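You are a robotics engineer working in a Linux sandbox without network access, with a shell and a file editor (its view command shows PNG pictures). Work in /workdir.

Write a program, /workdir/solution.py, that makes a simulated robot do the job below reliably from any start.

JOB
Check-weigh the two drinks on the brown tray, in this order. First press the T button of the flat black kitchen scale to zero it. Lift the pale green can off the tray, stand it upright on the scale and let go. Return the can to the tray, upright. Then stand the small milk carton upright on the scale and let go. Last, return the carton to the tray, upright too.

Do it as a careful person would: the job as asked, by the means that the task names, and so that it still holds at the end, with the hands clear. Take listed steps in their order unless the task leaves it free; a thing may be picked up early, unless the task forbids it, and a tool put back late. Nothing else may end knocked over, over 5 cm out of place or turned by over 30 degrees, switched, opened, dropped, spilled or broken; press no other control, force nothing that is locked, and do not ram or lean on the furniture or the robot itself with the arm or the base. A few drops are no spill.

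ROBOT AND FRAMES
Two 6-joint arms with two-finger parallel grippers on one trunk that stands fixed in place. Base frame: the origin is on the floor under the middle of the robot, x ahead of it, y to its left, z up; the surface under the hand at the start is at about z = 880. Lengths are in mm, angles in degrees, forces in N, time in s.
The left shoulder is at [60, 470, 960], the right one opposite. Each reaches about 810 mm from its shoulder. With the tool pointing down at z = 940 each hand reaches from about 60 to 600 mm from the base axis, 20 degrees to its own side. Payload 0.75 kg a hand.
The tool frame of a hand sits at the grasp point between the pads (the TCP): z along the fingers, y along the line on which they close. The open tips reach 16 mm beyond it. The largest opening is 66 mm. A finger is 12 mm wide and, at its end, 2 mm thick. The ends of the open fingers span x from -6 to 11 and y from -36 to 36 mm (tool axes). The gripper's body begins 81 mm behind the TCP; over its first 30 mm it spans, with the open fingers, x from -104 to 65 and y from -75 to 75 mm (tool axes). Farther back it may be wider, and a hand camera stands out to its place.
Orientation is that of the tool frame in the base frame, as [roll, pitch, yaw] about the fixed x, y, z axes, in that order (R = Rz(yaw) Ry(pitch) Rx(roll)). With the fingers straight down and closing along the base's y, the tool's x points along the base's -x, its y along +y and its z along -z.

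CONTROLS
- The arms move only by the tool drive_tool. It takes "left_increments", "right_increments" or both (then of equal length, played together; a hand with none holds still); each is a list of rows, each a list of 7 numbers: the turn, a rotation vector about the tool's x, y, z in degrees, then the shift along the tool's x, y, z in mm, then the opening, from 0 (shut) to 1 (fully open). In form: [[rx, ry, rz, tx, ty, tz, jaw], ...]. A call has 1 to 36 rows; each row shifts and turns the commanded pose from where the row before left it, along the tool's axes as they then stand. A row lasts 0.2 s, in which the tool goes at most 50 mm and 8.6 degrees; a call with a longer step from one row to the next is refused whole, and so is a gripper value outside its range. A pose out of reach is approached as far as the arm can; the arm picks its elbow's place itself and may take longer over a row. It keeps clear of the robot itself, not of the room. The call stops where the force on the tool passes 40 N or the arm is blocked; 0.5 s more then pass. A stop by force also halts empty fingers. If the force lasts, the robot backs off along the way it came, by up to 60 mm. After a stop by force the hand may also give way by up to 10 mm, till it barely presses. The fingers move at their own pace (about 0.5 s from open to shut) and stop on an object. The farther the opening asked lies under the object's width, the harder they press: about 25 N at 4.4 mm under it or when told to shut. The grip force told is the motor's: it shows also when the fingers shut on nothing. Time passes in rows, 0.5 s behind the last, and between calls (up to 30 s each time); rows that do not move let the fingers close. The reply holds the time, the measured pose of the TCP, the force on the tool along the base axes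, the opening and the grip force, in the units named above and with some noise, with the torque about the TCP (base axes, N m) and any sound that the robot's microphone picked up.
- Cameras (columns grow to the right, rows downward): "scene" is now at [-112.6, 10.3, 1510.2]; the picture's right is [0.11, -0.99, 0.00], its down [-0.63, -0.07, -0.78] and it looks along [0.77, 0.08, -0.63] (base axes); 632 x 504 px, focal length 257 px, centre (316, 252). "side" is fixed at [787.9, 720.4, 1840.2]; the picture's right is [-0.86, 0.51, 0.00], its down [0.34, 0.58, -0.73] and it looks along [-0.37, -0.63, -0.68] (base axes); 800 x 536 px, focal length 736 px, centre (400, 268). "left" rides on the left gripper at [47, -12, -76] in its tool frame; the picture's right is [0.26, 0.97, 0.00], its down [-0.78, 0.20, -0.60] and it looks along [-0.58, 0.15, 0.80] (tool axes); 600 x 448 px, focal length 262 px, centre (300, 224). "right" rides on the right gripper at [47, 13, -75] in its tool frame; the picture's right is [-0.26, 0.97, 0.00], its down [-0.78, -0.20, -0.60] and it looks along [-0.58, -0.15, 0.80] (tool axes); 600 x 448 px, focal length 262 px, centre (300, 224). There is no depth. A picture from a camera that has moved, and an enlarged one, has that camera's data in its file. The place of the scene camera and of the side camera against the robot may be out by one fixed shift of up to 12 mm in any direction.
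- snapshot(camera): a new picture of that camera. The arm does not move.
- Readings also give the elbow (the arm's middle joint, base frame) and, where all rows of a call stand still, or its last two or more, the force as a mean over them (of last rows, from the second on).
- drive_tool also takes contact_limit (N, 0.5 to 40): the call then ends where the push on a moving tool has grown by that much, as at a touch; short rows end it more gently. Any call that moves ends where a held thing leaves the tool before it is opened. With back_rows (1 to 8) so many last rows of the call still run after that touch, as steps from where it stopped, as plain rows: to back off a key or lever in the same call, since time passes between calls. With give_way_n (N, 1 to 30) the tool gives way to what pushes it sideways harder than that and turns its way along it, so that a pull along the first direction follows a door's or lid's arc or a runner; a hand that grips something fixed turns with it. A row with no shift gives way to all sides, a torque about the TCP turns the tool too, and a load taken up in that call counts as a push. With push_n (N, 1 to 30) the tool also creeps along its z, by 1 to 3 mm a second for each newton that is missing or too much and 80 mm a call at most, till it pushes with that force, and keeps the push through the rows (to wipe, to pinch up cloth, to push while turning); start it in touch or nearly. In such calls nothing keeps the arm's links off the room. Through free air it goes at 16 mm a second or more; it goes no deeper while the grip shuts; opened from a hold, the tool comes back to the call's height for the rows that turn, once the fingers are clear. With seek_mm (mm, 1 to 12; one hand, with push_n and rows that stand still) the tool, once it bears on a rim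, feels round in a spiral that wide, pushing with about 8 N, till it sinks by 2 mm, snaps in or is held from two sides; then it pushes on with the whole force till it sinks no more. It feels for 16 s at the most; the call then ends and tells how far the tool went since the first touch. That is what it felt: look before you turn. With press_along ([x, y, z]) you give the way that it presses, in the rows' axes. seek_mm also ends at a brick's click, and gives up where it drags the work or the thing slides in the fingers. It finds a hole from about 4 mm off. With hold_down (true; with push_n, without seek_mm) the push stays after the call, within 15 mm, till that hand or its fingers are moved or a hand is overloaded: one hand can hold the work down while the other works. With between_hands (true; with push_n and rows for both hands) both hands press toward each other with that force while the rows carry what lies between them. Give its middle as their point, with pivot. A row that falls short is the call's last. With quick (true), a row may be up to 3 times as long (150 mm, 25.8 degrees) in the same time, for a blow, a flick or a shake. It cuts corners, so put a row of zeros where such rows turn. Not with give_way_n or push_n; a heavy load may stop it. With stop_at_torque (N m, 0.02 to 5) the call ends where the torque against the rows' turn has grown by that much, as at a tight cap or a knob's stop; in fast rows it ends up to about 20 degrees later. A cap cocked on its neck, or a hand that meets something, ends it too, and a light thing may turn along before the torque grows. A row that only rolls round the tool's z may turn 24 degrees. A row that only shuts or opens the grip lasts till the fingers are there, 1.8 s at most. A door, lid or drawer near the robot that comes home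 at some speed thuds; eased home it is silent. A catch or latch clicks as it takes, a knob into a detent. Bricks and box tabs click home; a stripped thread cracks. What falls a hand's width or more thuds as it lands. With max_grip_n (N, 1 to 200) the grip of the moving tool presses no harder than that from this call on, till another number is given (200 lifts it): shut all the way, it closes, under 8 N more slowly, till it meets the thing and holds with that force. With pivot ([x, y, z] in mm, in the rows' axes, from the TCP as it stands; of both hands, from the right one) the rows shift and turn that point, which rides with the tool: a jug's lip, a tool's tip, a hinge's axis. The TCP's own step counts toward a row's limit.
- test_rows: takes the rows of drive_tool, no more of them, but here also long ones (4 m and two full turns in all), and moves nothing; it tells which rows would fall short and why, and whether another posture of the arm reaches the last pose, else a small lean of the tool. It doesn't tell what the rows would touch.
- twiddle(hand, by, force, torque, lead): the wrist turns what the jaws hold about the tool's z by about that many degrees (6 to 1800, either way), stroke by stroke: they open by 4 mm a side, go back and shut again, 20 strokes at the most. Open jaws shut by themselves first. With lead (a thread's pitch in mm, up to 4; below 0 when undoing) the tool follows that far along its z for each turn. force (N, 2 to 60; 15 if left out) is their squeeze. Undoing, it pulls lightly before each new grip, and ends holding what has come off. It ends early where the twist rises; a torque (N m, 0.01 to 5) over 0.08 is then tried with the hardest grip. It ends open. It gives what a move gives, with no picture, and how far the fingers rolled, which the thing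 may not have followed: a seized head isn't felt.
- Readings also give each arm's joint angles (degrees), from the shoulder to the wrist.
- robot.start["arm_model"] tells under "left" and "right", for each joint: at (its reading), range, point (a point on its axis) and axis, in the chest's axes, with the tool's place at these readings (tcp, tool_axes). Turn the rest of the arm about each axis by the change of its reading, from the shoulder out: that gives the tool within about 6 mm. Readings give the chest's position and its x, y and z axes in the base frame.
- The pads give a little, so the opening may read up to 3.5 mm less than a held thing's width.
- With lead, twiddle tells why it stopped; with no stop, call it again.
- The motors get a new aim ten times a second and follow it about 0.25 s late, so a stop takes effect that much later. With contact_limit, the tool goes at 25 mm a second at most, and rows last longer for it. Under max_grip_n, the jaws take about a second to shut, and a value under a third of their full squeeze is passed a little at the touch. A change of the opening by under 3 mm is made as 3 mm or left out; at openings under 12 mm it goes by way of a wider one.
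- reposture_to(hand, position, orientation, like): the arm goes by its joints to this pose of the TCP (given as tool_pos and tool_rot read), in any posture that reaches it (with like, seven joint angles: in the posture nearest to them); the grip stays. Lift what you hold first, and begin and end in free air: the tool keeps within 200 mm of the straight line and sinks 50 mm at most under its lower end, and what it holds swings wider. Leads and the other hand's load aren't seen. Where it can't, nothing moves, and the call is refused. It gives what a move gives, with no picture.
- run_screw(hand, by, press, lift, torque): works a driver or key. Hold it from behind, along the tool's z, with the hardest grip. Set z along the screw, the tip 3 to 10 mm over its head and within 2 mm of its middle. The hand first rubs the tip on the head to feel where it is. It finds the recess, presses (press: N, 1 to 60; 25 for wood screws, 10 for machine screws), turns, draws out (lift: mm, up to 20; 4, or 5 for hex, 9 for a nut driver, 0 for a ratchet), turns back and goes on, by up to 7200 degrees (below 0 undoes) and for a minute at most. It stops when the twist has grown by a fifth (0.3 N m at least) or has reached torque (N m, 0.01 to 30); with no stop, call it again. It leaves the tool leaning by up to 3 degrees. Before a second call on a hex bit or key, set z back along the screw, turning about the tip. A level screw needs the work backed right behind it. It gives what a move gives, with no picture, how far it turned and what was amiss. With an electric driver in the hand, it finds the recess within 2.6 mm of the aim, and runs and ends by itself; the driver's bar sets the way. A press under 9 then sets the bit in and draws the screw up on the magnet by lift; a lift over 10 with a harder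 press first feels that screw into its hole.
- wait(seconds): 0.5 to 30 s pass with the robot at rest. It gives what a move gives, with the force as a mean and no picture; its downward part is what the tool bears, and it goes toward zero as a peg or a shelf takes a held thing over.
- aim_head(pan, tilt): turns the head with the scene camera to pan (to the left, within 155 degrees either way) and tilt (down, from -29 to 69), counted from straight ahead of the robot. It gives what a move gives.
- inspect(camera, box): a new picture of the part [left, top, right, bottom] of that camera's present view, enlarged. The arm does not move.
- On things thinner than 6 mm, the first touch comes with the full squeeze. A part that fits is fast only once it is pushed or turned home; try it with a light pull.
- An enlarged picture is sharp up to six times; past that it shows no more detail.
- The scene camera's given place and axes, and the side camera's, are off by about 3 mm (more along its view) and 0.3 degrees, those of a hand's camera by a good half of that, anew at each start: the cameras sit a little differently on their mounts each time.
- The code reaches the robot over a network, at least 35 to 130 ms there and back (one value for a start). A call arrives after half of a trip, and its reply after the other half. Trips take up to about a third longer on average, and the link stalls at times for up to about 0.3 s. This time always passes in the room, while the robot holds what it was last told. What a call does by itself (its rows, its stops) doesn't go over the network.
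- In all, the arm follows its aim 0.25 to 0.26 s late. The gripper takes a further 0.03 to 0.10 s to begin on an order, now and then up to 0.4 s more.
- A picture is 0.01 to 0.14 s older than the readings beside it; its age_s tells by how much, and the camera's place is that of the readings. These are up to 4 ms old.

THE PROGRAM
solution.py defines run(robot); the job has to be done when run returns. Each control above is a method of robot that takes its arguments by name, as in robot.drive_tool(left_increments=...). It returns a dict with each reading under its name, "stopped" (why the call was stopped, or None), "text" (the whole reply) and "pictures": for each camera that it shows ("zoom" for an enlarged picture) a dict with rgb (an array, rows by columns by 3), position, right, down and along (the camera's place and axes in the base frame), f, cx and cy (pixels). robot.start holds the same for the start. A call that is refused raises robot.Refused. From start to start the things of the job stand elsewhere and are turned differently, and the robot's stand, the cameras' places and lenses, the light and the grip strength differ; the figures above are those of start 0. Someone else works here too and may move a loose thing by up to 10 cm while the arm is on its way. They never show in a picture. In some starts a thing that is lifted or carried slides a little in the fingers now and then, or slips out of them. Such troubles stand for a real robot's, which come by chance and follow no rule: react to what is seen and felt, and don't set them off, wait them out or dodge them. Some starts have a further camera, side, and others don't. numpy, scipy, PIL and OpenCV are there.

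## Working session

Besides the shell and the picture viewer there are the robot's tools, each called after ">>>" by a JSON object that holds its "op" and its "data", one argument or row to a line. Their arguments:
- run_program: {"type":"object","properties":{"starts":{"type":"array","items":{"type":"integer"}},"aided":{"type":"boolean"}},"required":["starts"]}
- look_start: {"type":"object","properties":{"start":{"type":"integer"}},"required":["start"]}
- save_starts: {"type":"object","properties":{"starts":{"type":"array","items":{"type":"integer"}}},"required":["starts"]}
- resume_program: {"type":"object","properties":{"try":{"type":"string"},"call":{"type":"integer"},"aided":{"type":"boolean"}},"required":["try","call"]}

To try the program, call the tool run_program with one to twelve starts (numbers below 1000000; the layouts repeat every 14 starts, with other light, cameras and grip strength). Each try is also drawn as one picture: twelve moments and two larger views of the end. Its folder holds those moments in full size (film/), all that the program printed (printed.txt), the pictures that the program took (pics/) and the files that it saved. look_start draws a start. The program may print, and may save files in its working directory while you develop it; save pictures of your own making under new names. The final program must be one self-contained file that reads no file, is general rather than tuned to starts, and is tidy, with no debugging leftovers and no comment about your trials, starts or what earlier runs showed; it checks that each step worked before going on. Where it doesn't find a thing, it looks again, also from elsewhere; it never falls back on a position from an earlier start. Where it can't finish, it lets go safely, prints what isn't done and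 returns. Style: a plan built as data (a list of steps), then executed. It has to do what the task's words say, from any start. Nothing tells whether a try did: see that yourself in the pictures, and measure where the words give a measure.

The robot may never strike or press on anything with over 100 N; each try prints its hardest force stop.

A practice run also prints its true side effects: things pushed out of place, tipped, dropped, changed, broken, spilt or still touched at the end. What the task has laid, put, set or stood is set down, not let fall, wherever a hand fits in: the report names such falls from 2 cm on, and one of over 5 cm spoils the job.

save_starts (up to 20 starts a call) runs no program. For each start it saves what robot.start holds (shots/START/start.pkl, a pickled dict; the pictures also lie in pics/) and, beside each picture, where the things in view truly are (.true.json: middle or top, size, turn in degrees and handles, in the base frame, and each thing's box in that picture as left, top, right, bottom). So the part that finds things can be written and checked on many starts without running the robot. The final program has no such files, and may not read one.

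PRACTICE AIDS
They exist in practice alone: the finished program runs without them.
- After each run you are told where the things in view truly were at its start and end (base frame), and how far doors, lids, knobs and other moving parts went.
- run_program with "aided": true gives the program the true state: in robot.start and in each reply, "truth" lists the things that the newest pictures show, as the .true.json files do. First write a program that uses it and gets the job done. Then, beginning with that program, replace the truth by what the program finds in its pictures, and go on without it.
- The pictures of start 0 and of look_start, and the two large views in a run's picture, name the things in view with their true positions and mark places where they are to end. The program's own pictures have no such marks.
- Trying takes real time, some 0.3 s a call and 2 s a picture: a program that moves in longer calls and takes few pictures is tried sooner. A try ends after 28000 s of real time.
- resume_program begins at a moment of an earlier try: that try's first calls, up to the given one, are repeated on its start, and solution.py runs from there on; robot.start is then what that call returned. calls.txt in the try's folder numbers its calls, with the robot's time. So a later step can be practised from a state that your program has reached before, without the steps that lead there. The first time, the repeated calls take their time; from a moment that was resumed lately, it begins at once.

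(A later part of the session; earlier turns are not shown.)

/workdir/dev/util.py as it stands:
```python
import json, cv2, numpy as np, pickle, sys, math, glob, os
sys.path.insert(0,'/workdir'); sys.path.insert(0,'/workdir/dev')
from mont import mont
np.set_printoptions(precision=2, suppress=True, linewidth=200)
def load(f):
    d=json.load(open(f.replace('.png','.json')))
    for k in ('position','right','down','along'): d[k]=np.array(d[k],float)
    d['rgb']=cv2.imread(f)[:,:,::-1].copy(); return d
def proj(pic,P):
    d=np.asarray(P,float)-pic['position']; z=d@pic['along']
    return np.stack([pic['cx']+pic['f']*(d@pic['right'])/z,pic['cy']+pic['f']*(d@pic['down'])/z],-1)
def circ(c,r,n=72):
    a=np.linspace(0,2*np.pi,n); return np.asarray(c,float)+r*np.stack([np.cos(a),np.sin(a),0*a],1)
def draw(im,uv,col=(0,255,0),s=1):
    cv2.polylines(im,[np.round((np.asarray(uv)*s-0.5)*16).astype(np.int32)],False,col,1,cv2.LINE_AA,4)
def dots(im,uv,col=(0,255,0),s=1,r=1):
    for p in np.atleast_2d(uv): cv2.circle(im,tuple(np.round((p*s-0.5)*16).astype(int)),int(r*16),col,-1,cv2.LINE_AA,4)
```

```bash
cd /workdir; cat src/20_shapes.py src/30_vision.py
```

```text
# ---------------------------------------------------------------- shapes
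# Each shape has its origin in the middle of its foot. edges(eye) gives the points of the edges that an eye
# at that place (in the shape's own frame) sees, with their directions and weights.

Edges = namedtuple("Edges", "points ways weights")


def line(a, b, weight=1.0, pitch=3.0):
    a, b = np.asarray(a, float), np.asarray(b, float)
    n = max(2, round(np.linalg.norm(b - a) / pitch))
    points = a + (b - a) * ((np.arange(n) + 0.5) / n)[:, None]
    return Edges(points, np.tile(unit(b - a), (n, 1)), np.full(n, weight))


def arc(centre, radius, middle=0.0, half=180.0, weight=1.0, pitch=3.0):
    n = max(2, round(radius * math.radians(2 * half) / pitch))
    a = np.radians(middle + half * ((2 * np.arange(n) + 1) / n - 1))
    points = np.asarray(centre, float) + radius * np.stack([np.cos(a), np.sin(a), 0 * a], 1)
    return Edges(points, np.stack([-np.sin(a), np.cos(a), 0 * a], 1), np.full(n, weight))


def joined(parts):
    return Edges(*(np.concatenate(column) for column in zip(*parts)))


def rounded_outline(half_x, half_y, radius, eye, near_z, z, pitch):
    """Outline of a slab: its top edge at z, but on the sides that face the eye its lower edge at near_z."""
    x, y = half_x - radius, half_y - radius
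    parts = [line([half_x, -y, z], [half_x, y, z], pitch=pitch), line([x, half_y, z], [-x, half_y, z], pitch=pitch),
             line([-half_x, y, z], [-half_x, -y, z], pitch=pitch), line([-x, -half_y, z], [x, -half_y, z], pitch=pitch)]
    for sx, sy in itertools.product((1, -1), repeat=2):
        parts.append(arc([sx * x, sy * y, z], radius, heading([sx, sy]), 45, pitch=pitch))
    rim = joined(parts)
    rim.points[np.sum(np.cross(rim.ways, UP) * (eye - rim.points), 1) > 0, 2] = near_z
    return rim


def box_corners(half_x, half_y, low, high):
    return np.array(list(itertools.product((-half_x, half_x), (-half_y, half_y), (low, high))), float)


class Can:
    name = "can"
    radius, height = 33.0, 122.0
    symmetry = 0
    mark = np.array([0.0, 0.0, 110.0])          # the point that a hand's camera fixes best
    hull = np.concatenate([arc([0, 0, z], r, pitch=12).points for r, z in ((26, 0), (33, 12), (33, 105), (27.6, 122))])

    @staticmethod
    def edges(eye):
        facing, away = heading(eye), math.hypot(eye[0], eye[1])
        half = math.degrees(math.acos(min(1.0, 33 / max(away, 1.0))))
        parts = [arc([0, 0, 121.3], 27.3, facing, 180 if eye[2] > 122 else half, 1.0)]
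        if half > 20:
            parts += [arc([0, 0, 113], 29.1, facing, half, 2.0), arc([0, 0, 104.4], 33, facing, half - 5, 0.7),
                      arc([0, 0, 16.2], 33, facing, half - 5, 0.7)]
            for side in (level(facing - half), level(facing + half)):
                parts.append(line(33 * side + 14 * UP, 33 * side + 103 * UP))
        return joined(parts)


class Carton:
    """At no turn its fin runs along y."""
    name = "carton"
    radius, height = 40.0, 98.0
    symmetry = 180
    mark = np.array([0.0, 0.0, 70.0])
    half, eaves, ridge = 28.2, 66.3, 89.4
    hull = np.concatenate([box_corners(half, half, 0, eaves), box_corners(1, half, ridge, height)])

    @classmethod
    def edges(cls, eye):
        a, e, r, h = cls.half, cls.eaves, cls.ridge, cls.height
        wall = {s: s * eye[0] > a + 3 for s in (1, -1)}
        gable = {s: s * eye[1] > a + 3 for s in (1, -1)}
        roof = {s: (s * eye[0] - a) * (r - e) + (eye[2] - e) * a > 0 for s in (1, -1)}
        parts = [line([0, -a, h - 0.3], [0, a, h - 0.3])]
        for s in (1, -1):
            parts.append(line([0, s * a, r], [0, s * a, h]))
            if wall[s]:
                parts.append(line([s * a, -a, 0], [s * a, a, 0], 0.6))
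            if wall[s] or roof[s]:
                parts.append(line([s * a, -a, e], [s * a, a, e]))
            if roof[s] and s * eye[0] > 20:
                parts.append(line([s, -a, r], [s, a, r], 0.5))
            if gable[s]:
                parts += [line([-a, s * a, 0], [a, s * a, 0], 0.6), line([-a, s * a, e], [a, s * a, e], 0.6)]
            for t in (1, -1):
                if wall[s] or gable[t]:
                    parts.append(line([s * a, t * a, 0], [s * a, t * a, e], 0.4 if wall[s] and gable[t] else 1.0))
                if gable[t] or roof[s] and (s * eye[0] > -10 or t * eye[1] > 0):
                    parts.append(line([s * a, t * a, e], [s, t * a, r]))
        return joined(parts)


class Scale:
    """Its display lies at the -y end, with the T button beside it."""
    name = "scale"
    half_x, half_y, height = 85.0, 110.0, 18.0
    symmetry = 360
    button, display = np.array([55.0, -86.0, 21.0]), np.array([0.0, -86.5, 18.3])
    top, mark = height, button / 2 + [0, 0, 9]
    hull = box_corners(half_x - 6, half_y - 6, 10, height)

    @classmethod
    def edges(cls, eye):
        rim = rounded_outline(cls.half_x, cls.half_y, 20, eye, 12.0, cls.height - 0.5, 6)
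        corners = [cls.display + [x * 30.5, y * 12.2, 0] for x, y in ((1, 1), (-1, 1), (-1, -1), (1, -1))]
        display = [line(a, b, pitch=4) for a, b in zip(corners, corners[1:] + corners[:1])]
        return joined([rim, *display, arc(cls.button, 9, weight=0.5)])


class Tray:
    name = "tray"
    half_x, half_y, height, top = 175.0, 125.0, 20.0, 4.0
    symmetry = 180
    hull = box_corners(half_x - 8, half_y - 8, top, height)

    @classmethod
    def edges(cls, eye):
        return rounded_outline(cls.half_x + 0.5, cls.half_y + 0.5, 25, eye, 17.0, cls.height - 0.5, 8)


def finger_outline(side, width):
    """Root, tip, tip and root corner of one finger as its hand's camera sees it, in the tool frame."""
    corners = np.array([[19.9, 24.4, -40.0], [8.3, 0.0, 17.0], [-2.6, 0.7, 19.0], [-23.9, 6.5, -40.0]])
    return (corners + [0, width / 2, 0]) * [1, side, 1]


# ---------------------------------------------------------------- pictures

COLOUR_GAIN = 3.0           # edges between hues count for more than edges between shades

Fit = namedtuple("Fit", "pose score seen")


class View:
    """A picture with its camera. Parts of it that are known to be hidden count for nothing."""

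    def __init__(self, picture, shift=0.0):
        self.rgb = np.ascontiguousarray(picture["rgb"][..., :3])
        self.eye = np.asarray(picture["position"], float) + shift
        self.axes = np.array([picture["right"], picture["down"], picture["along"]], float)
        self.f, self.centre = picture["f"], np.array([picture["cx"], picture["cy"]])
        self.free = np.ones(self.rgb.shape[:2], np.float32)
        self._fields = {}

    def project(self, points):
        v = (points - self.eye) @ self.axes.T
        return self.centre + self.f * v[..., :2] / np.maximum(v[..., 2:], 1.0)

    def mm_per_pixel(self, point):
        return max((point - self.eye) @ self.axes[2], 20.0) / self.f

    def outline(self, points, grow=0):
        """Mask of the convex hull of these points."""
        mask = np.zeros(self.free.shape, np.uint8)
        hull = cv2.convexHull(np.clip(self.project(points) - 0.5, -9000, 9000).round().astype(np.int32))
        cv2.fillConvexPoly(mask, hull, 1)
        if grow:
            cv2.polylines(mask, [hull], True, 1, 2 * int(grow))
        return mask > 0

    def hide(self, points, grow=4):
        self.free[self.outline(points, grow)] = 0

    @staticmethod
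    def sample(image, pixels):
        flat = pixels.reshape(-1, 2).astype(np.float32) - 0.5
        rows = np.pad(flat, ((0, -len(flat) % 1024), (0, 0))).reshape(-1, 1024, 2)
        values = cv2.remap(image, rows, None, cv2.INTER_LINEAR, borderValue=0)
        return values.reshape(-1, *image.shape[2:])[:len(flat)].reshape(*pixels.shape[:-1], *image.shape[2:])

    def field(self, blur):
        """Direction of the edge at each pixel, as a doubled angle; its length is near 1 at any clear edge."""
        blur = 2 ** (round(2 * math.log2(max(blur, 0.7))) / 2)
        if blur not in self._fields:
            if not self._fields:
                image = cv2.GaussianBlur(np.log(self.rgb.astype(np.float32) + 25), (0, 0), 1.0)
                image += COLOUR_GAIN * cv2.GaussianBlur(image - image.mean(2, keepdims=True), (0, 0), 0.8)
                gx, gy = cv2.Sobel(image, -1, 1, 0, scale=1 / 8), cv2.Sobel(image, -1, 0, 1, scale=1 / 8)
                xx, yy, xy = (gx * gx).sum(2), (gy * gy).sum(2), (gx * gy).sum(2)
                size = np.sqrt(xx + yy) + 1e-6
                self._fields[0] = np.dstack([xx - yy, 2 * xy]) / (size * (size + 0.05))[..., None]
            self._fields[blur] = cv2.GaussianBlur(self._fields[0], (0, 0), blur) * math.hypot(1, blur / 1.6)
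        return self._fields[blur]

    def normals(self, points, ways):
        """Where these edge points appear, and the direction across each edge."""
        pixels = self.project(points)
        along = self.project(points + 0.1 * ways) - pixels + 1e-9
        return pixels, unit(along[..., ::-1] * [1, -1])

    def agreement(self, pixels, normals, blur):
        nx, ny = normals[..., 0], normals[..., 1]
        field = self.sample(self.field(blur), pixels)
        return np.tanh(field[..., 0] * (nx * nx - ny * ny) + field[..., 1] * 2 * nx * ny) * self.sample(self.free, pixels)


def placed(edges_of, pose, view):
    edges = edges_of(pose.R.T @ (view.eye - pose.p))
    return Edges(edges.points @ pose.R.T + pose.p, edges.ways @ pose.R.T, edges.weights)


def hull_of(shape, pose):
    return shape.hull @ pose.R.T + pose.p


def grid(*axes):
    """All points of a lattice; each axis is given as (half extent, step)."""
    return np.array(list(itertools.product(*(np.arange(-(h // s) * s, h + 1e-6, s) for h, s in axes))))


def shift_scores(view, edges_of, pose, shifts, blur_mm, most=160):
    """How well the edges agree with the picture for each shift of the pose."""
    edges = placed(edges_of, pose, view)
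    every = max(1, round(len(edges.points) / most))
    points, ways, weights = (column[::every] for column in edges)
    normals = view.normals(points, ways)[1]
    pixels = view.project((points + shifts[:, None]).astype(np.float32))
    agreement = view.agreement(pixels, normals, blur_mm / view.mm_per_pixel(pose.p))
    return agreement @ weights / np.maximum(view.sample(view.free, pixels) @ weights, 0.35 * weights.sum())


def refine(view, edges_of, pose, slack, reach_mm=5.0):
    """Pull the edges onto the picture's. Slack is how far the pose may be out: three shifts and three turns."""
    first, slack = pose, np.maximum(slack, 1e-3)
    scale = view.mm_per_pixel(placed(edges_of, pose, view).points.mean(0))
    for reach in np.geomspace(max(reach_mm / scale, 3.0), 2.5, 8):
        edges = placed(edges_of, pose, view)
        pivot = edges.points.mean(0)
        pixels, normals = view.normals(edges.points, edges.ways)
        offsets = np.linspace(-reach, reach, 25)
        across = view.agreement(pixels[:, None] + offsets[:, None] * normals[:, None], normals[:, None], reach / 5)
        across = np.maximum(across, 0) * (1 - 0.5 * (offsets / reach) ** 2)
        best = across.argmax(1)
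        strength, miss = across.max(1), offsets[best]
        moves = [np.tile(axis, (len(pixels), 1)) for axis in np.eye(3)]
        moves += [np.cross(np.radians(axis), edges.points - pivot) for axis in np.eye(3)]
        slopes = np.stack([np.sum((view.project(edges.points + 0.1 * m) - pixels) * normals, 1) * 10 for m in moves], 1)
        drift = np.r_[pivot - (first.p + first.R @ pose.R.T @ (pivot - pose.p)), turn_of(pose.R @ first.R.T)]
        step = np.zeros(6)
        for _ in range(4):
            weights = edges.weights * strength ** 2 / (1 + ((miss - slopes @ step) / (0.3 * reach)) ** 2) ** 2
            weights = weights / (1 + reach / 3)
            step = np.linalg.solve(slopes.T @ (slopes * weights[:, None]) + np.diag(slack ** -2.0),
                                   slopes.T @ (weights * miss) - drift / slack ** 2)
        R = turn(step[3:])
        pose = Pose(pivot + step[:3] + R @ (pose.p - pivot), R @ pose.R)
    return judged(view, edges_of, pose)


def judged(view, edges_of, pose):
    """The pose with the agreement of its edges, and the share of them that is in view."""
    edges = placed(edges_of, pose, view)
    pixels, normals = view.normals(edges.points, edges.ways)
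    seen = view.sample(view.free, pixels) @ edges.weights
    blur = max(1.0, 0.4 / view.mm_per_pixel(edges.points.mean(0)))
    return Fit(pose, view.agreement(pixels, normals, blur) @ edges.weights / max(seen, 1e-6), seen / edges.weights.sum())


def search(view, edges_of, guesses, shifts, slack, blur_mm, tries=4):
    """Best fit near any of the guessed poses, shifted by any of the shifts."""
    scores = np.array([shift_scores(view, edges_of, guess, shifts, blur_mm) for guess in guesses])
    fits = []
    for _ in range(tries):
        which, where = np.unravel_index(scores.argmax(), scores.shape)
        fits.append(refine(view, edges_of, shifted(guesses[which], shifts[where]), slack, 2.5 * blur_mm))
        scores[:, np.linalg.norm(shifts - shifts[where], axis=1) < 4 * blur_mm] = -1
    return max(fits, key=lambda fit: fit.score * min(1.0, fit.seen / 0.35))


def finger_edges(width):
    def edges(_):
        outlines = [finger_outline(side, width) for side in (1, -1)]
        return joined([line(a, b, pitch=pitch) for outline in outlines
                       for a, b, pitch in zip(outline, outline[1:], (2.0, 0.7, 2.0))])
    return edges


def mount_error(picture, tool, width):
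    """Where the hand's camera truly sits against the fingers: a shift in the tool frame, and its score."""
    fit = search(View(picture), finger_edges(width), [tool], grid((5, 1), (5, 1), (6, 1.5)) @ tool.R.T,
                 [5, 5, 5, 0, 0, 0], 0.6, tries=2)
    return tool.R.T @ (tool.p - fit.pose.p), fit.score


def hand_view(picture, tool, width, mount):
    view = View(picture, tool.R @ mount)
    for side in (1, -1):
        outline = finger_outline(side, width)
        roots = outline[[0, 3]] + 0.25 * (outline[[0, 3]] - outline[[1, 2]])
        view.hide(np.concatenate([outline, roots, roots + [0, 40 * side, 0]]) @ tool.R.T + tool.p)
    return view
```

```bash
cd /workdir; cat src/40_plan.py src/50_room.py
```

```text
# ---------------------------------------------------------------- grips and paths

LONGEST_STRETCH = 594.0     # shoulder to wrist, with the elbow still a little bent
CARRY_LIFT = 22.0           # a carried drink's foot over the tray's rim
LEAST_GAP = 14.0            # between a hand, or what it holds, and the other drink

# Points on the outside of the open hand and the wrist, in the tool frame.
HAND = np.concatenate([
    [[x, s * y, z] for s in (1, -1) for x, y, z in ((9, 36, 17), (-4, 36, 17), (15, 46, -12), (-14, 40, -12),
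                                                     (21, 58, -42), (-25, 46, -42), (26, 68, -62))],
    list(itertools.product((-40, 0, 38), (-75, -38, 0, 38, 75), (-81, -111))),
    list(itertools.product((62,), (-22, 22), (-66, -92))),
    list(itertools.product((-35, 35), (-35, 35), (-145, -185, -230)))]).astype(float)

Grip = namedtuple("Grip", "hand azimuth tilt")
Spot = namedtuple("Spot", "p azimuth")              # where a drink's foot is, and which way the hand then points
Leg = namedtuple("Leg", "grip route cost")          # one pick, carry and set-down


def grasp_pose(shape, foot, azimuth, tilt):
    """The can is as wide as the open fingertips, so it is taken deep in the jaws, where they stand wider."""
    R = pointing(azimuth, tilt)
    if shape is Can:
        return Pose(foot + 100 * UP + 24 * R[:, 2], R)
    return Pose(foot + 51 * UP - R @ [2, 0, 14], R)


def hover_pose(shape, foot, azimuth, tilt):
    """Straight over the grasp, with the fingertips and the hand's camera above the drink."""
    grasp = grasp_pose(shape, foot, azimuth, tilt)
    tips, camera = (grasp.p[2] + grasp.R[2] @ point for point in ([9, 0, 17], [47, 0, -75]))
    top = foot[2] + shape.height
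    return shifted(grasp, max(top + (-2 if shape is Can else 7) - tips, top + 12 - camera) * UP)


def look_pose(shape, foot, azimuth, tilt):
    """Farther back, where the hand's camera has the whole drink in view and the hand is high over both drinks."""
    R = pointing(azimuth, min(tilt, 50))
    return Pose(foot + (shape.height + 8) * UP - (105 if shape is Can else 130) * R[:, 2], R)


def posture_cost(arm, pose):
    """Infinite for a pose that the arm cannot take with ease; otherwise higher the nearer it is to that."""
    chain, pose = arm.chain, shifted(pose, -arm.bearings.shift)
    stretch = chain.stretch(pose)
    if stretch > LONGEST_STRETCH or chain.arm_joints(pose)[1] > chain.range[1, 1] - 4:
        return math.inf
    bend, roll = chain.wrist_angles(pose)
    if bend < 14 or abs(roll) > 120:
        return math.inf
    return 1.5 * max(0, 26 - bend) + 0.3 * max(0, abs(roll) - 75) + 0.6 * max(0, stretch - 575)


def gap(points, shape, pose):
    """Distance from the nearest of these points to a drink, taken as an upright column."""
    hull = hull_of(shape, pose)
    middle = (hull.min(0) + hull.max(0)) / 2
    radius = np.linalg.norm((hull - middle)[:, :2], axis=1).max()
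    beside = np.linalg.norm((points - middle)[..., :2], axis=-1) - radius
    return np.hypot(np.maximum(beside, 0), np.maximum(points[..., 2] - hull[:, 2].max(), 0)).min()


def inside(shape, pose, point):
    """How far a point lies inside the outline of the tray or the scale; below zero outside."""
    local = (point - pose.p) @ pose.R
    return np.minimum(shape.half_x - np.abs(local[..., 0]), shape.half_y - np.abs(local[..., 1]))


class Planner:
    """Chooses the hand, the grip and a low route round the other drink."""

    def __init__(self, arms, places, shape):
        self.arms, self.places, self.shape = arms, places, shape
        self.other = Carton if shape is Can else Can
        self.tray, self.scale = places[Tray], places[Scale]
        self.carry_height = self.tray.p[2] + Tray.height + CARRY_LIFT

    def radial(self, hand, point):
        return heading(point - self.arms[hand].chain.shoulder)

    def pose_cost(self, hand, pose, load=None):
        """Infinite for a pose out of reach or too near something; otherwise higher the less room there is."""
        cost = posture_cost(self.arms[hand], pose)
        if cost == math.inf:
            return cost
        points = HAND @ pose.R.T + pose.p
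        room = gap(points, self.other, self.places[self.other])
        if load is not None:
            room = min(room, gap(load, self.other, self.places[self.other]) - self.shape.radius)
        if room < LEAST_GAP or points[:, 2].min() < self.tray.p[2] + Tray.height + 9:
            return math.inf
        return cost + max(0, 40 - room)

    def spot_cost(self, hand, spot, tilt):
        """Cost of taking or leaving the drink at a spot."""
        worst = 0.0
        for pose_at in (hover_pose, grasp_pose, look_pose):
            worst = max(worst, self.pose_cost(hand, pose_at(self.shape, *spot, tilt)))
            if worst == math.inf:
                break
        return worst + 0.25 * abs(wrap(spot.azimuth - self.radial(hand, spot.p)))

    def azimuths(self, hand, point, turned=None):
        """Ways that the hand may point at a drink; a carton that stands so turned is taken across its walls."""
        radial = self.radial(hand, point)
        if turned is None or self.shape is Can:
            return [radial + off for off in (0, -12, 12, -24, 24, -38, 38)]
        offs = wrap(turned + np.arange(4) * 90 - radial)
        return [radial + off for off in offs if abs(off) < 65]

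    def scale_points(self):
        """Points on the scale's plate clear of its display and button, each with a cost."""
        for x, y in itertools.product((0, -14, 14, -28, 28), (8, -8, 24, -24, 40)):
            yield self.scale.p + self.scale.R @ [x, y, Scale.height], 0.02 * (x * x + (y - 5) ** 2)

    def tray_points(self, wanted):
        """Free points on the tray's floor, each with a cost that grows with its distance from the wanted one."""
        local = [(wanted - self.tray.p) @ self.tray.R + [x, y, 0] for x, y in ((0, 0), *grid((15, 15), (15, 15)))]
        for x, y, _ in local + [(x, y, 0) for x, y in grid((120, 30), (66, 22))]:
            point = self.tray.p + self.tray.R @ [x, y, Tray.top]
            room = gap(point, self.other, self.places[self.other]) - self.shape.radius
            if inside(Tray, self.tray, point) >= 58 and room > 30:
                yield point, 0.3 * np.linalg.norm((point - wanted)[:2])

    def ends(self, hand, tilt, points, turned=None):
        """Good spots among these points, as (cost, spot): for each way of pointing, the best two that lie apart."""
        shoulder, reach = self.arms[hand].chain.shoulder, LONGEST_STRETCH + 230 * math.sin(math.radians(tilt))
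        ways = {}
        for point, cost in sorted((pair for pair in points if apart(pair[0], shoulder) < reach), key=lambda pair: pair[1]):
            for way, azimuth in enumerate(self.azimuths(hand, point, turned)):
                kept = ways.setdefault(way, [])
                if len(kept) < 4 or cost + 10 < kept[0][0]:
                    spot = Spot(point, azimuth)
                    total = cost + self.spot_cost(hand, spot, tilt)
                    if total < math.inf:
                        ways[way] = sorted(kept + [(total, spot)], key=lambda pair: pair[0])
        found = []
        for best, *others in filter(None, ways.values()):
            found += [best] + [pair for pair in others if apart(pair[1].p, best[1].p) > 25][:1]
        return sorted(found, key=lambda pair: pair[0])

    def along(self, hand, start, vias, end):
        """Spots at carrying height from start to end; the hand's angle to the arm changes evenly."""
        corners = np.array([[*p[:2], self.carry_height] for p in (start.p, *vias, end.p)])
        lengths = np.r_[0, np.cumsum(np.linalg.norm(np.diff(corners, axis=0), axis=1) + 1e-6)]
        marks = np.unique(np.r_[lengths, np.arange(0, lengths[-1], 25)])
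        offs = [wrap(spot.azimuth - self.radial(hand, spot.p)) for spot in (start, end)]
        points = np.stack([np.interp(marks, lengths, column) for column in corners.T], 1)
        return [Spot(p, self.radial(hand, p) + np.interp(mark, lengths[[0, -1]], offs)) for p, mark in zip(points, marks)]

    def route(self, grip, start, end):
        """The best route between two spots, as (cost, spots)."""
        other = self.places[self.other].p
        detours = [[other + radius * level(angle)] for radius in (105, 135, 170) for angle in range(0, 360, 30)]
        best = (math.inf, None)
        for vias in [[]] + detours:
            spots = self.along(grip.hand, start, vias, end)
            feet = np.array([spot.p for spot in spots])
            cost = 0.1 * np.linalg.norm(np.diff(feet, axis=0), axis=1).sum()
            astray = -np.maximum(inside(Tray, self.tray, feet), inside(Scale, self.scale, feet)).min()
            cost += 0.3 * max(0, astray)
            worst = 0.0
            for spot in spots:
                if cost + worst >= best[0]:
                    break
                worst = max(worst, self.pose_cost(grip.hand, grasp_pose(self.shape, *spot, grip.tilt), spot.p))
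            if cost + worst < best[0]:
                best = (cost + worst, spots + [end])
        return best

    def leg(self, pose, points, hands=("left", "right")):
        """The best single carry of the drink from its pose to one of the points, or None."""
        options = []
        for hand, tilt in itertools.product(hands, (40, 48, 55, 62, 68) + ((74,) if self.shape is Can else ())):
            starts = self.ends(hand, tilt, [(pose.p, 0.0)], heading(pose.R[:, 0]))
            ends = self.ends(hand, tilt, points) if starts else []
            options += [(a + b + 0.6 * abs(tilt - 48), Grip(hand, start.azimuth, tilt), start, end)
                        for (a, start), (b, end) in itertools.product(starts, ends)]
        legs = []
        for cost, grip, start, end in sorted(options, key=lambda option: option[0])[:150]:
            more, route = self.route(grip, start, end)
            if route:
                legs.append(Leg(grip, route, cost + more))
            if len(legs) == 4:
                break
        return min(legs, key=lambda leg: leg.cost, default=None)

    def any_points(self):
        return [*self.tray_points(self.tray.p), *self.scale_points()]

    def onward(self, grip, start, points):
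        """The best route to one of the points for a drink that is already in the hand, or None."""
        routes = [(cost + more, route) for cost, end in self.ends(grip.hand, grip.tilt, points)
                  for more, route in [self.route(grip, start, end)] if route]
        return min(routes, key=lambda pair: pair[0], default=(0, None))[1]

    def relay(self, pose, points):
        """The first of two carries, by way of another spot, where one hand cannot reach both ends."""
        stops = []
        for point, _ in sorted(self.any_points(), key=lambda pair: apart(pair[0], self.scale.p)):
            if all(apart(point, stop) > 40 for stop in stops + [pose.p]):
                stops.append(point)
        best = (math.inf, None)
        for stop in stops:
            first = self.leg(pose, [(stop, 0.0)])
            if first and first.cost < best[0]:
                turned = turn((first.route[-1].azimuth - first.grip.azimuth) * UP) @ pose.R
                second = self.leg(Pose(stop, turned), points)
                if second and first.cost + second.cost < best[0]:
                    best = (first.cost + second.cost, first)
        return best[1]


# ---------------------------------------------------------------- the room

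WORKTOP = 880.0
WORK_AREA = np.array([480.0, 0.0, WORKTOP]), 250.0, 450.0       # middle and half extents of what the arms reach
HEAD_POSES = [(0, 48), (12, 42), (-12, 54)]
BASES, DRINKS = (Tray, Scale), (Carton, Can)
GOOD_SCORE = {Tray: 0.48, Scale: 0.55, Carton: 0.48, Can: 0.45}


def good(shape, fit, seen=0.5):
    return fit.score >= GOOD_SCORE[shape] and fit.seen >= seen


def turned_poses(pose, angles):
    return [Pose(pose.p, turn(angle * UP) @ pose.R) for angle in angles]


def level_slack(shape):
    return [30, 30, 12 if shape in BASES else 0, 0, 0, 10 if shape.symmetry else 0]


def grounded(view, pose, height):
    """The pose, slid along the line of sight till its foot is at this height."""
    ray = pose.p - view.eye
    return shifted(pose, ray * (height - pose.p[2]) / ray[2])


def arm_parts(arm):
    """Convex parts of an arm, generously, for hiding it in a picture."""
    tool = arm.pose
    in_tool = [HAND[:7], HAND[7:14], box_corners(72, 82, -125, -60), box_corners(45, 45, -210, -110),
               box_corners(55, 45, -170, -60) - [65, 0, 0]]
    joints = arm.chain.wrist(tool), np.array(arm.reading("elbow")), arm.chain.shoulder
    limbs = [np.concatenate([end + box_corners(42, 42, -42, 42) for end in ends]) for ends in zip(joints, joints[1:])]
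    return [part @ tool.R.T + tool.p for part in in_tool] + limbs


class Room:
    """Where the tray, the scale and the drinks are, as the head's camera sees them."""

    def __init__(self, link, arms):
        self.link, self.arms = link, arms
        self.places, self.whole = {}, None

    def aim(self, pan, tilt):
        self.link.call("aim_head", pan=pan, tilt=tilt)
        self.whole = View(self.link.picture("scene"))

    def close_up(self, frame, half_x, half_y, height=100.0):
        """An enlarged picture of a box that stands on this frame."""
        pixels = self.whole.project(box_corners(half_x, half_y, 0, height) @ frame.R.T + frame.p)
        size = np.array(self.whole.rgb.shape[1::-1])
        low = np.clip(pixels.min(0), 0, size - 40)
        box = [int(v) for v in (*low, *np.clip(pixels.max(0), low + 40, size))]
        view = View(self.link.call("inspect", camera="scene", box=box)["pictures"]["zoom"])
        for arm in self.arms.values():
            for part in arm_parts(arm):
                view.hide(part, grow=8)
        return view

    def support(self, point):
        """The base under a point, or None for the bare worktop."""
        return next((base for base in BASES if inside(base, self.places[base], point) > 0), None)

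    def stands_on(self, drink, base):
        return inside(base, self.places[base], self.places[drink].p) > 30

    def track_base(self, base, hidden=()):
        """Look for a base round its last place; returns the picture if it was found."""
        place = self.places[base]
        view = self.close_up(place, base.half_x + 20, base.half_y + 20, 110)
        for points in hidden:
            view.hide(points, grow=8)
        for radius, step, angles in ((12, 2, (-3, 0, 3)), (110, 5, range(-30, 31, 5))):
            fit = search(view, base.edges, turned_poses(place, angles), grid((radius, step), (radius, step), (0, 1)),
                         level_slack(base), 0.65 * step)
            if good(base, fit, 0.4):
                self.places[base] = grounded(view, fit.pose, WORKTOP)
                return view
        return None

    def find_base(self, base):
        """Find a base wherever it is; returns a close picture of it, or None."""
        before = self.places.get(base)
        view = before and self.track_base(base)
        if view and apart(before.p, self.places[base].p) < 20:
            return view
        middle, half_x, half_y = WORK_AREA
        area = Pose(middle, np.eye(3))
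        view = self.close_up(area, half_x, half_y)
        fit = search(view, base.edges, turned_poses(area, range(0, base.symmetry, 10)),
                     grid((half_x - 30, 8), (half_y - 30, 8), (0, 1)), level_slack(base), 5)
        if not good(base, fit):
            return None
        self.places[base] = grounded(view, fit.pose, WORKTOP)
        return self.track_base(base)

    def spot_drink(self, drink, view, frame, half_x, half_y):
        """Look for an upright drink on the level of a frame and within a box round it."""
        shifts = grid((half_x, 4), (half_y, 4), (0, 1)) @ frame.R.T
        fit = search(view, drink.edges, turned_poses(frame, range(0, drink.symmetry or 1, 12)), shifts,
                     level_slack(drink), 2)
        if good(drink, fit):
            base = self.support(fit.pose.p)
            pose = grounded(view, fit.pose, WORKTOP + (base.top if base else 0.0))
            fit = refine(view, drink.edges, pose, level_slack(drink), 3)
        if good(drink, fit):
            self.places[drink] = fit.pose
        return good(drink, fit)

    def spot_on_base(self, drink, base, view):
        return self.spot_drink(drink, view, shifted(self.places[base], base.top * UP), base.half_x, base.half_y)

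    def find_drink(self, drink, views):
        """Find a drink on a base, else anywhere on the worktop."""
        last = self.support(self.places[drink].p) if drink in self.places else Tray
        if any(self.spot_on_base(drink, base, views[base]) for base in sorted(BASES, key=lambda base: base is not last)):
            return True
        middle, half_x, half_y = WORK_AREA
        tiles = [middle + [x * half_x / 2, y * half_y / 1.5, 0] for y in (0, -1, 1) for x in (-1, 1)]
        for frame in (Pose(tile, np.eye(3)) for tile in tiles):
            extent = half_x / 2, half_y / 3
            if self.spot_drink(drink, self.close_up(frame, extent[0] + 30, extent[1] + 30), frame, *extent):
                return True
        return False

    def missing(self):
        """Find everything afresh; returns the first thing that was not found, or None."""
        views = {}
        for base in BASES:
            views[base] = self.find_base(base)
            if not views[base]:
                return base
        return next((drink for drink in DRINKS if not self.find_drink(drink, views)), None)

    def survey(self):
        """Find everything, with the head turned another way each time that fails."""
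        for attempt, head in enumerate(HEAD_POSES):
            if attempt or not self.whole:
                self.aim(*head)
            lost = self.missing()
            if not lost:
                return
        raise Trouble(f"the {lost.name} cannot be found" + (" standing upright" if lost in DRINKS else ""))

    def glance(self, held, at):
        """Look past a drink in the hand; tells whether anything else has been moved."""
        before = dict(self.places)
        other = Carton if held is Can else Can
        load = hull_of(Can, at)
        views = {base: self.track_base(base, [load]) for base in BASES}
        if views[Tray]:
            self.spot_on_base(other, Tray, views[Tray])
        return any(np.abs(hull_of(shape, self.places[shape]).mean(0) - hull_of(shape, before[shape]).mean(0)).max() > 10
                   for shape in (*BASES, other))
```

```bash
cd /workdir; cat src/60_job.py dev/trace.py dev/lib.py dev/summ.py
```

```text
# ---------------------------------------------------------------- the hands

FINGERTIP = np.array([8.0, 0.0, 17.0])      # where the shut fingers touch first when the hand leans
GRIP_FORCE = {Can: 9, Carton: 14}
HELD_WIDTH = {Can: (53.0, 64.5), Carton: (48.0, 61.0)}
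TOUCH_FORCE = 3.5
ATTEMPTS = 6


class Hand(Arm):
    """An arm with its camera and its gripper."""

    def __init__(self, link, hand):
        super().__init__(link, hand)
        side = np.sign(self.chain.shoulder[1])
        self.rest = Pose(self.chain.shoulder + [150, -100 * side, 160], pointing(-25 * side, 0))
        self.mount = mount_error(link.reading["pictures"][hand], self.read, self.width)[0]

    def park(self):
        if np.linalg.norm(self.pose.p - self.rest.p) > 30:
            self.travel(self.rest)
        if not self.command_known:
            self.reset_command()

    def sight(self, shape, expected, radius, known=None):
        """Where the hand's camera sees a thing near its expected pose. Its known place corrects the bearings."""
        read = self.read
        view = hand_view(self.link.picture(self.hand), read, self.width, self.mount)
        guess = compose(read, relative(self.pose, expected))
        step = radius / 9
        fit = search(view, shape.edges, turned_poses(guess, (-5, 0, 5) if shape.symmetry and radius > 15 else (0,)),
                     grid((radius, step), (radius, step), (0.7 * radius, step)),
                     [20, 20, 20, 3, 3, 6 if shape.symmetry else 0], max(1.0, step / 2), tries=6)
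        if not good(shape, fit, 0.25 if radius > 15 else 0.12):
            raise Setback(f"the {self.hand} hand does not see the {shape.name} where it was")
        mark = Pose(shape.mark, np.eye(3))
        seen = compose(fit.pose, mark)
        if known:
            self.bearings.add(read, seen, compose(known, mark), shape is not Can)
        seen = compose(self.pose, relative(read, seen))
        R = turn(heading(seen.R[:, 0]) * UP)
        return Pose(seen.p - R @ shape.mark, R)

    def trim(self, target):
        """Bring the fingers in line with the target across their closing direction, by the waist alone."""
        for _ in range(3):
            miss = (target.p - self.pose.p) @ target.R[:, 1]
            if abs(miss) < 1.0:
                break
            lever = np.cross(UP, self.read.p - self.chain.shoulder) @ target.R[:, 1]
            change = math.degrees(miss / lever) * self.chain.waist_sense
            self.drive([self.chain.offset(self.command, [change, 0, 0])] * 3)

    def holds(self, drink):
        low, high = HELD_WIDTH[drink]
        return self.jaw < 1 and low <= self.width <= high

    def let_go(self):
        """Open fully. The gripper ignores an order to open by under 3 mm, so then it squeezes first."""
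        for _ in range(3):
            if 62 < self.width < FULL_OPENING - 1 and self.jaw < 1:
                self.set_jaws(0.0)
            self.set_jaws(1.0, rows=4)
            if self.width >= FULL_OPENING - 1:
                return
            self.set_jaws(0.0)
        raise Trouble(f"the {self.hand} gripper does not open")

    def feel_down(self, farthest, enough):
        """Sink in small steps till the force has grown by enough; tells whether it has."""
        free = self.bearing_force()
        for _ in range(math.ceil(farthest / 3)):
            self.sink(3)
            free = min(free, self.bearing_force())
            if self.bearing_force() - free > enough:
                return True
        return False

    def clear_off(self):
        """Let go, rise straight out from among the things, and park."""
        self.let_go()
        pose = self.pose
        lowest = pose.p[2] + (HAND @ pose.R[2]).min()
        rise = WORKTOP + Scale.height + Can.height + 12 - lowest
        if rise > 0:
            first = min(rise, 60.0)
            back = -level(heading(pose.p - self.chain.shoulder)) * 0.4 * (rise - first)
            self.follow([shifted(pose, first * UP), shifted(pose, rise * UP + back)], step=10)
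        self.park()


# ---------------------------------------------------------------- the job

class Job:
    """The steps. Each begins and ends with the hands parked and the room freshly surveyed."""

    def __init__(self, robot):
        self.link = Link(robot)
        self.hands = {hand: Hand(self.link, hand) for hand in ("left", "right")}
        self.room = Room(self.link, self.hands)
        self.homes = {}             # where each drink stood, in the tray's frame

    def look_round(self):
        for hand in self.hands.values():
            hand.clear_off()
        self.room.survey()

    def persist(self, attempt, worked):
        """Make attempts, and look round after each, till one has worked."""
        last = "it did not hold"
        for _ in range(ATTEMPTS):
            try:
                attempt()
            except Setback as setback:
                last = setback
                print(f"Trying again: {setback}.")
            self.look_round()
            if worked():
                return
        raise Trouble(last)

    # ---- getting ready

    def find_things(self):
        self.look_round()
        places = self.room.places
        self.homes = {drink: relative(places[Tray], places[drink]) for drink in DRINKS}

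    def take_bearings(self, name):
        """Let a hand's camera see the nearest thing from three sides, while that thing stays put."""
        hand, looks = self.hands[name], {}

        def attempt():
            hand.bearings = Bearings(hand.chain)
            places = self.room.places
            shape = min((Scale, *DRINKS), key=lambda shape: apart(places[shape].p, hand.chain.shoulder))
            place = looks["place"] = places[shape]
            looks["shape"] = shape
            radial = heading(place.p - hand.chain.shoulder)
            for side in (0, 1, -1):
                views = [Pose(place.p + (shape.height + 8) * UP - (200 if shape is Scale else 130) * R[:, 2], R)
                         for R in (pointing(radial + side * off, 42) for off in (38, 28, 18))]
                for pose in [pose for pose in views if posture_cost(hand, pose) < 10][:1]:
                    hand.travel(pose)
                    hand.sight(shape, place, 45, known=place)

        self.persist(attempt, lambda: len(hand.bearings.sightings) >= 2
                     and apart(self.room.places[looks["shape"]].p, looks["place"].p) < 6)

    # ---- the button

    def press_tare(self):
        clicks = []
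        self.persist(lambda: clicks.append(self.press_once()), lambda: any(clicks))

    def press_once(self):
        scale = self.room.places[Scale]

        def over_button(scale, R, back):
            return Pose(scale.p + scale.R @ Scale.button + 12 * UP - R @ FINGERTIP - back * R[:, 2], R)

        def cost(hand, R):
            poses = [over_button(scale, R, back) for back in (0, 140)]
            room = min(gap(HAND @ R.T + pose.p, drink, self.room.places[drink]) for pose in poses for drink in DRINKS)
            return max(posture_cost(hand, pose) for pose in poses) + (math.inf if room < LEAST_GAP else max(0, 50 - room))

        button = scale.p + scale.R @ Scale.button
        ways = [(cost(hand, R) + abs(tilt - 28) + 0.3 * abs(off) + 0.05 * apart(button, hand.chain.shoulder), hand, R)
                for hand in self.hands.values() for tilt in (28, 36, 44) for off in (0, -20, 20, -40, 40)
                for R in [pointing(heading(button - hand.chain.shoulder) + off, tilt)]]
        least, hand, R = min(ways, key=lambda way: way[0])
        if least == math.inf:
            raise Trouble("no hand reaches the T button")
        hand.jaw = 0.0
        hand.travel(over_button(scale, R, 140))
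        seen = hand.sight(Scale, scale, 30)
        for back in (50, 8):
            hand.follow([over_button(seen, R, back)], step=15)
            seen = hand.sight(Scale, seen, 12)
        hand.follow([shifted(over_button(seen, R, 0), -5 * UP)], step=3, settle=False)
        clicks, free = self.link.clicks, hand.bearing_force()
        for _ in range(10):
            hand.sink(3)
            if hand.bearing_force() - free > (4 if self.link.clicks > clicks else 10):
                break
        hand.follow([shifted(hand.pose, 25 * UP), over_button(seen, R, 140)], step=15)
        if self.link.clicks == clicks:
            raise Setback("the T button did not click")
        return True

    # ---- the drinks

    def goal_points(self, planner, drink, base):
        if base is Scale:
            return list(planner.scale_points())
        return list(planner.tray_points(compose(self.room.places[Tray], self.homes[drink]).p))

    def stand(self, drink, base):
        self.persist(lambda: self.move_once(drink, base), lambda: self.room.stands_on(drink, base))

    def move_once(self, drink, base):
        """Carry a drink to its base, or as far as a spot from which the other hand can go on."""
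        place = self.room.places[drink]
        planner = Planner(self.hands, dict(self.room.places), drink)
        points = self.goal_points(planner, drink, base)
        leg = planner.leg(place, points)
        direct = leg is not None
        leg = leg or planner.relay(place, points)
        if not leg:
            raise Trouble(f"no hand can bring the {drink.name} to the {base.name}")
        hand = self.hands[leg.grip.hand]
        self.take(hand, drink, leg.grip)
        end = self.carry(hand, drink, leg, base if direct else None)
        self.set_down(hand, drink, end, leg.grip.tilt)

    def take(self, hand, drink, grip):
        place = self.room.places[drink]

        def at(pose_for, seen):
            off = wrap(heading(seen.R[:, 0]) - heading(place.R[:, 0]), 90) if drink is Carton else 0.0
            return pose_for(drink, seen.p, grip.azimuth + off, grip.tilt)

        hand.travel(at(look_pose, place))
        seen = hand.sight(drink, place, 24)
        if apart(seen.p, place.p) > 20:
            raise Setback(f"the {drink.name} has been moved")
        hover = at(hover_pose, seen)
        hand.follow([shifted(hover, np.interp(grip.tilt, [50, 74], [30, 8]) * UP - 30 * level(grip.azimuth))], step=15)
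        seen = hand.sight(drink, seen, 12, known=place)
        hand.follow([at(hover_pose, seen)], step=8)
        seen = hand.sight(drink, seen, 8)
        grasp = at(grasp_pose, seen)
        hand.trim(grasp)
        hand.follow([grasp], step=6)
        if hand.pose.p[2] - grasp.p[2] > 9:
            raise Setback(f"a finger has landed on the {drink.name}")
        hand.set_jaws(0.5, GRIP_FORCE[drink], rows=7)
        if not hand.holds(drink):
            raise Setback(f"the fingers did not close on the {drink.name}")

    def carry(self, hand, drink, leg, base):
        """Follow the route; where things have been moved meanwhile, take a new one. Returns the spot to set down on."""
        grip, route = leg.grip, leg.route
        for _ in range(3):
            poses = [grasp_pose(drink, *spot, grip.tilt) for spot in route[:-1]]
            hand.follow(poses[:1], step=6)
            hand.follow(poses[1:] or poses, step=16, degrees=4)
            if not hand.holds(drink):
                raise Setback(f"the {drink.name} has slipped")
            if not self.room.glance(drink, Pose(route[-2].p, np.eye(3))):
                break
            planner = Planner(self.hands, dict(self.room.places), drink)
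            points = self.goal_points(planner, drink, base) if base else list(planner.tray_points(route[-1].p))
            route = planner.onward(grip, route[-2], points) or planner.onward(grip, route[-2], planner.any_points())
            if not route:
                raise Trouble(f"there is no place left to set the {drink.name} down")
        return route[-1]

    def set_down(self, hand, drink, spot, tilt):
        target = grasp_pose(drink, *spot, tilt)
        hand.follow([shifted(target, 9 * UP)], step=3, settle=False)
        if not hand.feel_down(33, TOUCH_FORCE):
            raise Setback(f"nothing was felt under the {drink.name}")
        hand.follow([hand.pose])
        hand.let_go()
        hand.follow([shifted(hand.pose, hover_pose(drink, *spot, tilt).p - target.p + 6 * UP)], step=6)
        hand.follow([look_pose(drink, *spot, tilt)], step=20)

    def check_tray(self):
        for drink in (Can, Carton):
            if not self.room.stands_on(drink, Tray):
                self.stand(drink, Tray)

    def give_up(self):
        """Put down whatever is held, and get the hands clear."""
        for hand in self.hands.values():
            try:
                if any(hand.holds(drink) for drink in DRINKS):
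                    hand.sink(12)
                    hand.feel_down(60, TOUCH_FORCE)
                hand.clear_off()
            except (Trouble, self.link.robot.Refused) as trouble:
                print(f"The {hand.hand} hand could not be cleared: {trouble}.")


Step = namedtuple("Step", "words action arguments")

PLAN = [
    Step("find the tray, the scale and the drinks", Job.find_things, ()),
    Step("take bearings with the left hand", Job.take_bearings, ("left",)),
    Step("take bearings with the right hand", Job.take_bearings, ("right",)),
    Step("press the T button", Job.press_tare, ()),
    Step("stand the can on the scale and let go", Job.stand, (Can, Scale)),
    Step("return the can to the tray", Job.stand, (Can, Tray)),
    Step("stand the carton on the scale and let go", Job.stand, (Carton, Scale)),
    Step("return the carton to the tray", Job.stand, (Carton, Tray)),
    Step("check that both drinks stand on the tray", Job.check_tray, ()),
]


def run(robot):
    job = Job(robot)
    for number, step in enumerate(PLAN):
        try:
            step.action(job, *step.arguments)
        except (Trouble, robot.Refused) as trouble:
            job.give_up()
            print(f"Stopped: {trouble}. Not done: " + "; ".join(left.words for left in PLAN[number:]) + ".")
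            return
        print(f"Done: {step.words}.")


# ======== development tracing
import pickle, time as _time
np.set_printoptions(precision=1, suppress=True, linewidth=200)
_N={Can:'empty soda can',Carton:'chocolate milk carton',Scale:'kitchen scale',Tray:'mess tray'}
_T={}; _LOG=open('trace.txt','w') if False else None; _L=[None]
def _log(*a):
    global _LOG
    if _LOG is None: _LOG=open('trace.txt','w')
    print('%5.0f #%d'%(_L[0].reading['time'],_L[0].n),*a,file=_LOG,flush=True)
_call=Link.call
def _c(self,name,**kw):
    _L[0]=self; self.n=getattr(self,'n',0)+1
    if not hasattr(self,'keys'): self.keys=set(l.split(':')[0] for l in self.robot.start['text'].split('\n'))
    r=_call(self,name,**kw)
    for t in r.get('truth') or []: _T[t['name']]=t
    if 'left_tool_pos' in r:
        for l in r['text'].split('\n'):
            if l.split(':')[0] not in self.keys and 'joints allow' not in l and 'mean force' not in l: _log('   !!',name,l)
    return r
Link.call=_c
def _tp(sh):
    t=_T.get(_N[sh])
    return None if t is None else np.array([*t['centre'][:2],t['foot_top_z'][0]])
def _ts(sh):
    t=_T.get(_N[sh])
    return '' if t is None else 'true %s yaw %.0f tilt %.0f'%(_tp(sh),t['yaw'],t['tilt'])
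_search=search; _last=[None]
def search(*a,**k):
    f=_search(*a,**k); _last[0]=f; return f
_sight=Hand.sight
def _s(self,shape,expected,radius,known=None):
    try: r=_sight(self,shape,expected,radius,known)
    except Setback: _log('  sight FAIL',shape.name,'%.2f %.2f'%_last[0][1:],_ts(shape)); raise
    _log('  sight',self.hand,shape.name,'%.2f %.2f'%_last[0][1:],'vs exp',r.p+r.R@shape.mark-expected.p-expected.R@shape.mark,'yaw %.1f'%heading(r.R[:,0]),('off',self.bearings.offsets) if known else '')
    return r
Hand.sight=_s
_good=good
def good(shape,fit,seen=0.5):
    g=_good(shape,fit,seen); _SC[shape.name]='%.2f/%.2f'%fit[1:]
    if not g: _log('    low',shape.name,'%.2f %.2f'%fit[1:],fit.pose.p)
    return g
_SC={}
def _wrap(cls,name,after):
    f=getattr(cls,name)
    def g(self,*a,**k):
        r=f(self,*a,**k); after(self,r,*a,**k); return r
    setattr(cls,name,g)
def _pl(room): return ' | '.join('%s %s %.0f %s%s'%(s.name,p.p[:2].round(),heading(p.R[:,0]),_SC.get(s.name),' '+_ts(s) if s in DRINKS else '') for s,p in room.places.items())
_wrap(Room,'survey',lambda s,r:_log('survey',_pl(s)))
_wrap(Room,'glance',lambda s,r,*a:_log('  glance',r,_pl(s)))
_wrap(Hand,'trim',lambda s,r,t:(_log('  trim',t.R.T@(s.pose.p-t.p),turn_of(t.R.T@s.pose.R),np.round(s.reading('joint angles'))),setattr(s,'_t',t)))
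_sj=Arm.set_jaws
def _j(self,opening,force=200,rows=5):
    before=self.pose; _sj(self,opening,force,rows)
    if opening!=1 or self.width<65.5 or hasattr(self,'_t'):
        t=getattr(self,'_t',None)
        _log('  jaws',self.hand,opening,force,'->',self.width,self.reading('finger_force'),'at' if opening==0.5 else '',*((pointing(heading(t.R[:,1])-90,0).T@(before.p-t.p),turn_of(t.R.T@before.R)) if t and opening==0.5 else ()))
        if opening==1: self.__dict__.pop('_t',None)
Arm.set_jaws=_j
_wrap(Arm,'sink',lambda s,r,d:_log('    sink z %.1f f %.1f'%(s.pose.p[2],s.bearing_force())))
_take=Job.take
def _t(self,hand,drink,grip): _log('take',drink.name,grip.hand,'az %.0f'%grip.azimuth,grip.tilt); _take(self,hand,drink,grip)
Job.take=_t
_sd=Job.set_down
def _d(self,hand,drink,spot,tilt):
    _log('set down',spot.p,'az %.0f'%spot.azimuth,'tcp z %.1f'%grasp_pose(drink,*spot,tilt).p[2],'width',hand.width,np.round(hand.reading('joint angles'))); _sd(self,hand,drink,spot,tilt)
Job.set_down=_d
import builtins as _b
def print(*a,**k):
    if 'file' in k: return _b.print(*a,**k)
    _log('PRINT',*a)
    if not str(a[0]).startswith('Done'): _b.print(*a)
_fo=Arm.follow
def _f(self,w,step=25.0,degrees=5.0,settle=True):
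    q0=self.chain.arm_joints(self.read); _fo(self,w,step,degrees,settle)
    if step<30:
        r=self.bearings.read(w[-1]); q=self.chain.arm_joints(r)
        _log('     follow',self.hand[0],'J%.1f'%self.jaw,'out %.0f'%apart(self.chain.wrist(r),self.chain.shoulder),'dq',q-q0,'err q',np.round(self.chain.arm_joints(self.read)-q,2).tolist(),'cmd',np.round(self.chain.arm_joints(self.command)-q,2).tolist(),'err',self.pose.p-w[-1].p,'learnt',np.round(self.learnt[1],2).tolist())
Arm.follow=_f
from util import *
import time
exec(''.join(open(f).read() for f in sorted(glob.glob('/workdir/src/[0-6]*.py'))))
def tool_of(r,h): return Pose(np.array(r[h+'_tool_pos']),Rotation.from_euler('xyz',r[h+'_tool_rot'],degrees=True).as_matrix())
def show(view,items,s=1.0,crop=None):
    im=view.rgb[:,:,::-1].copy(); im[view.free==0]=im[view.free==0]//2+np.array([60,0,0],np.uint8)
    im=cv2.resize(im,None,fx=s,fy=s,interpolation=cv2.INTER_CUBIC)
    for e,p in items: dots(im,view.project(placed(e,p,view).points),s=s,r=0.8)
    return im
def truth(d,n):
    T={}
    for f in glob.glob(f'{d}/pics/000*.true.json'):
        for t in json.load(open(f))['things']: T[t['name']]=t
    return T
def tpose(t): return Pose(np.array([*t['centre'][:2],t['foot_top_z'][0]]),turn([0,0,t['yaw']]))
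import sys,re,glob
for d in sys.argv[1:]:
    L=open(d+'/trace.txt').read().split('\n'); out=[]; sc={}; pend=''
    for l in L:
        m=re.search(r'take (\w+) (\w)\w+ az (\S+) (\d+)',l)
        if m: out.append(f'\n   {m[1]} {m[2]}{m[3]}/{m[4]}')
        m=re.search(r'sight \w+ (\w+) (\S+) (\S+) vs',l)
        if m and 'FAIL' not in l: sc.setdefault(m[1],[]).append(float(m[2]))
        m=re.search(r'jaws \w+ 0.5 \d+ -> (\S+) \S+ at (\[.*?\])',l)
        if m: out.append(f' w{m[1]} at{m[2]}')
        m=re.search(r'set down (\[.*?\]) az (\S+) tcp z (\S+) width (\S+)',l)
        if m: out.append(f' -> w{m[4]}'); tz=float(m[3]); n=0
        m=re.search(r'sink z (\S+)',l)
        if m: z=float(m[1]); n=globals().get('n',0)+1
        if 'jaws' in l and '1.0 200' in l and 'tz' in globals() and tz: out.append(f' touch {z-tz:+.0f}/{n}'); tz=None
        if 'glance' in l:
            hs=re.findall(r'true \[.*? (\d+)\.\] yaw \S+ tilt (\d+)',l)
            if hs: out.append(' carried z%s tilt%s'%max(hs))
            if 'glance True' in l: out.append(' MOVED')
        if ('!!' in l and 'heard: click' not in l) or 'FAIL' in l or ('PRINT' in l and 'Done' not in l): out.append('\n      *** '+l[:170])
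    print(d[5:],L[-2][:10],{k:min(v) for k,v in sc.items()},'clicks',sum('heard: click' in l for l in L),''.join(out))
```

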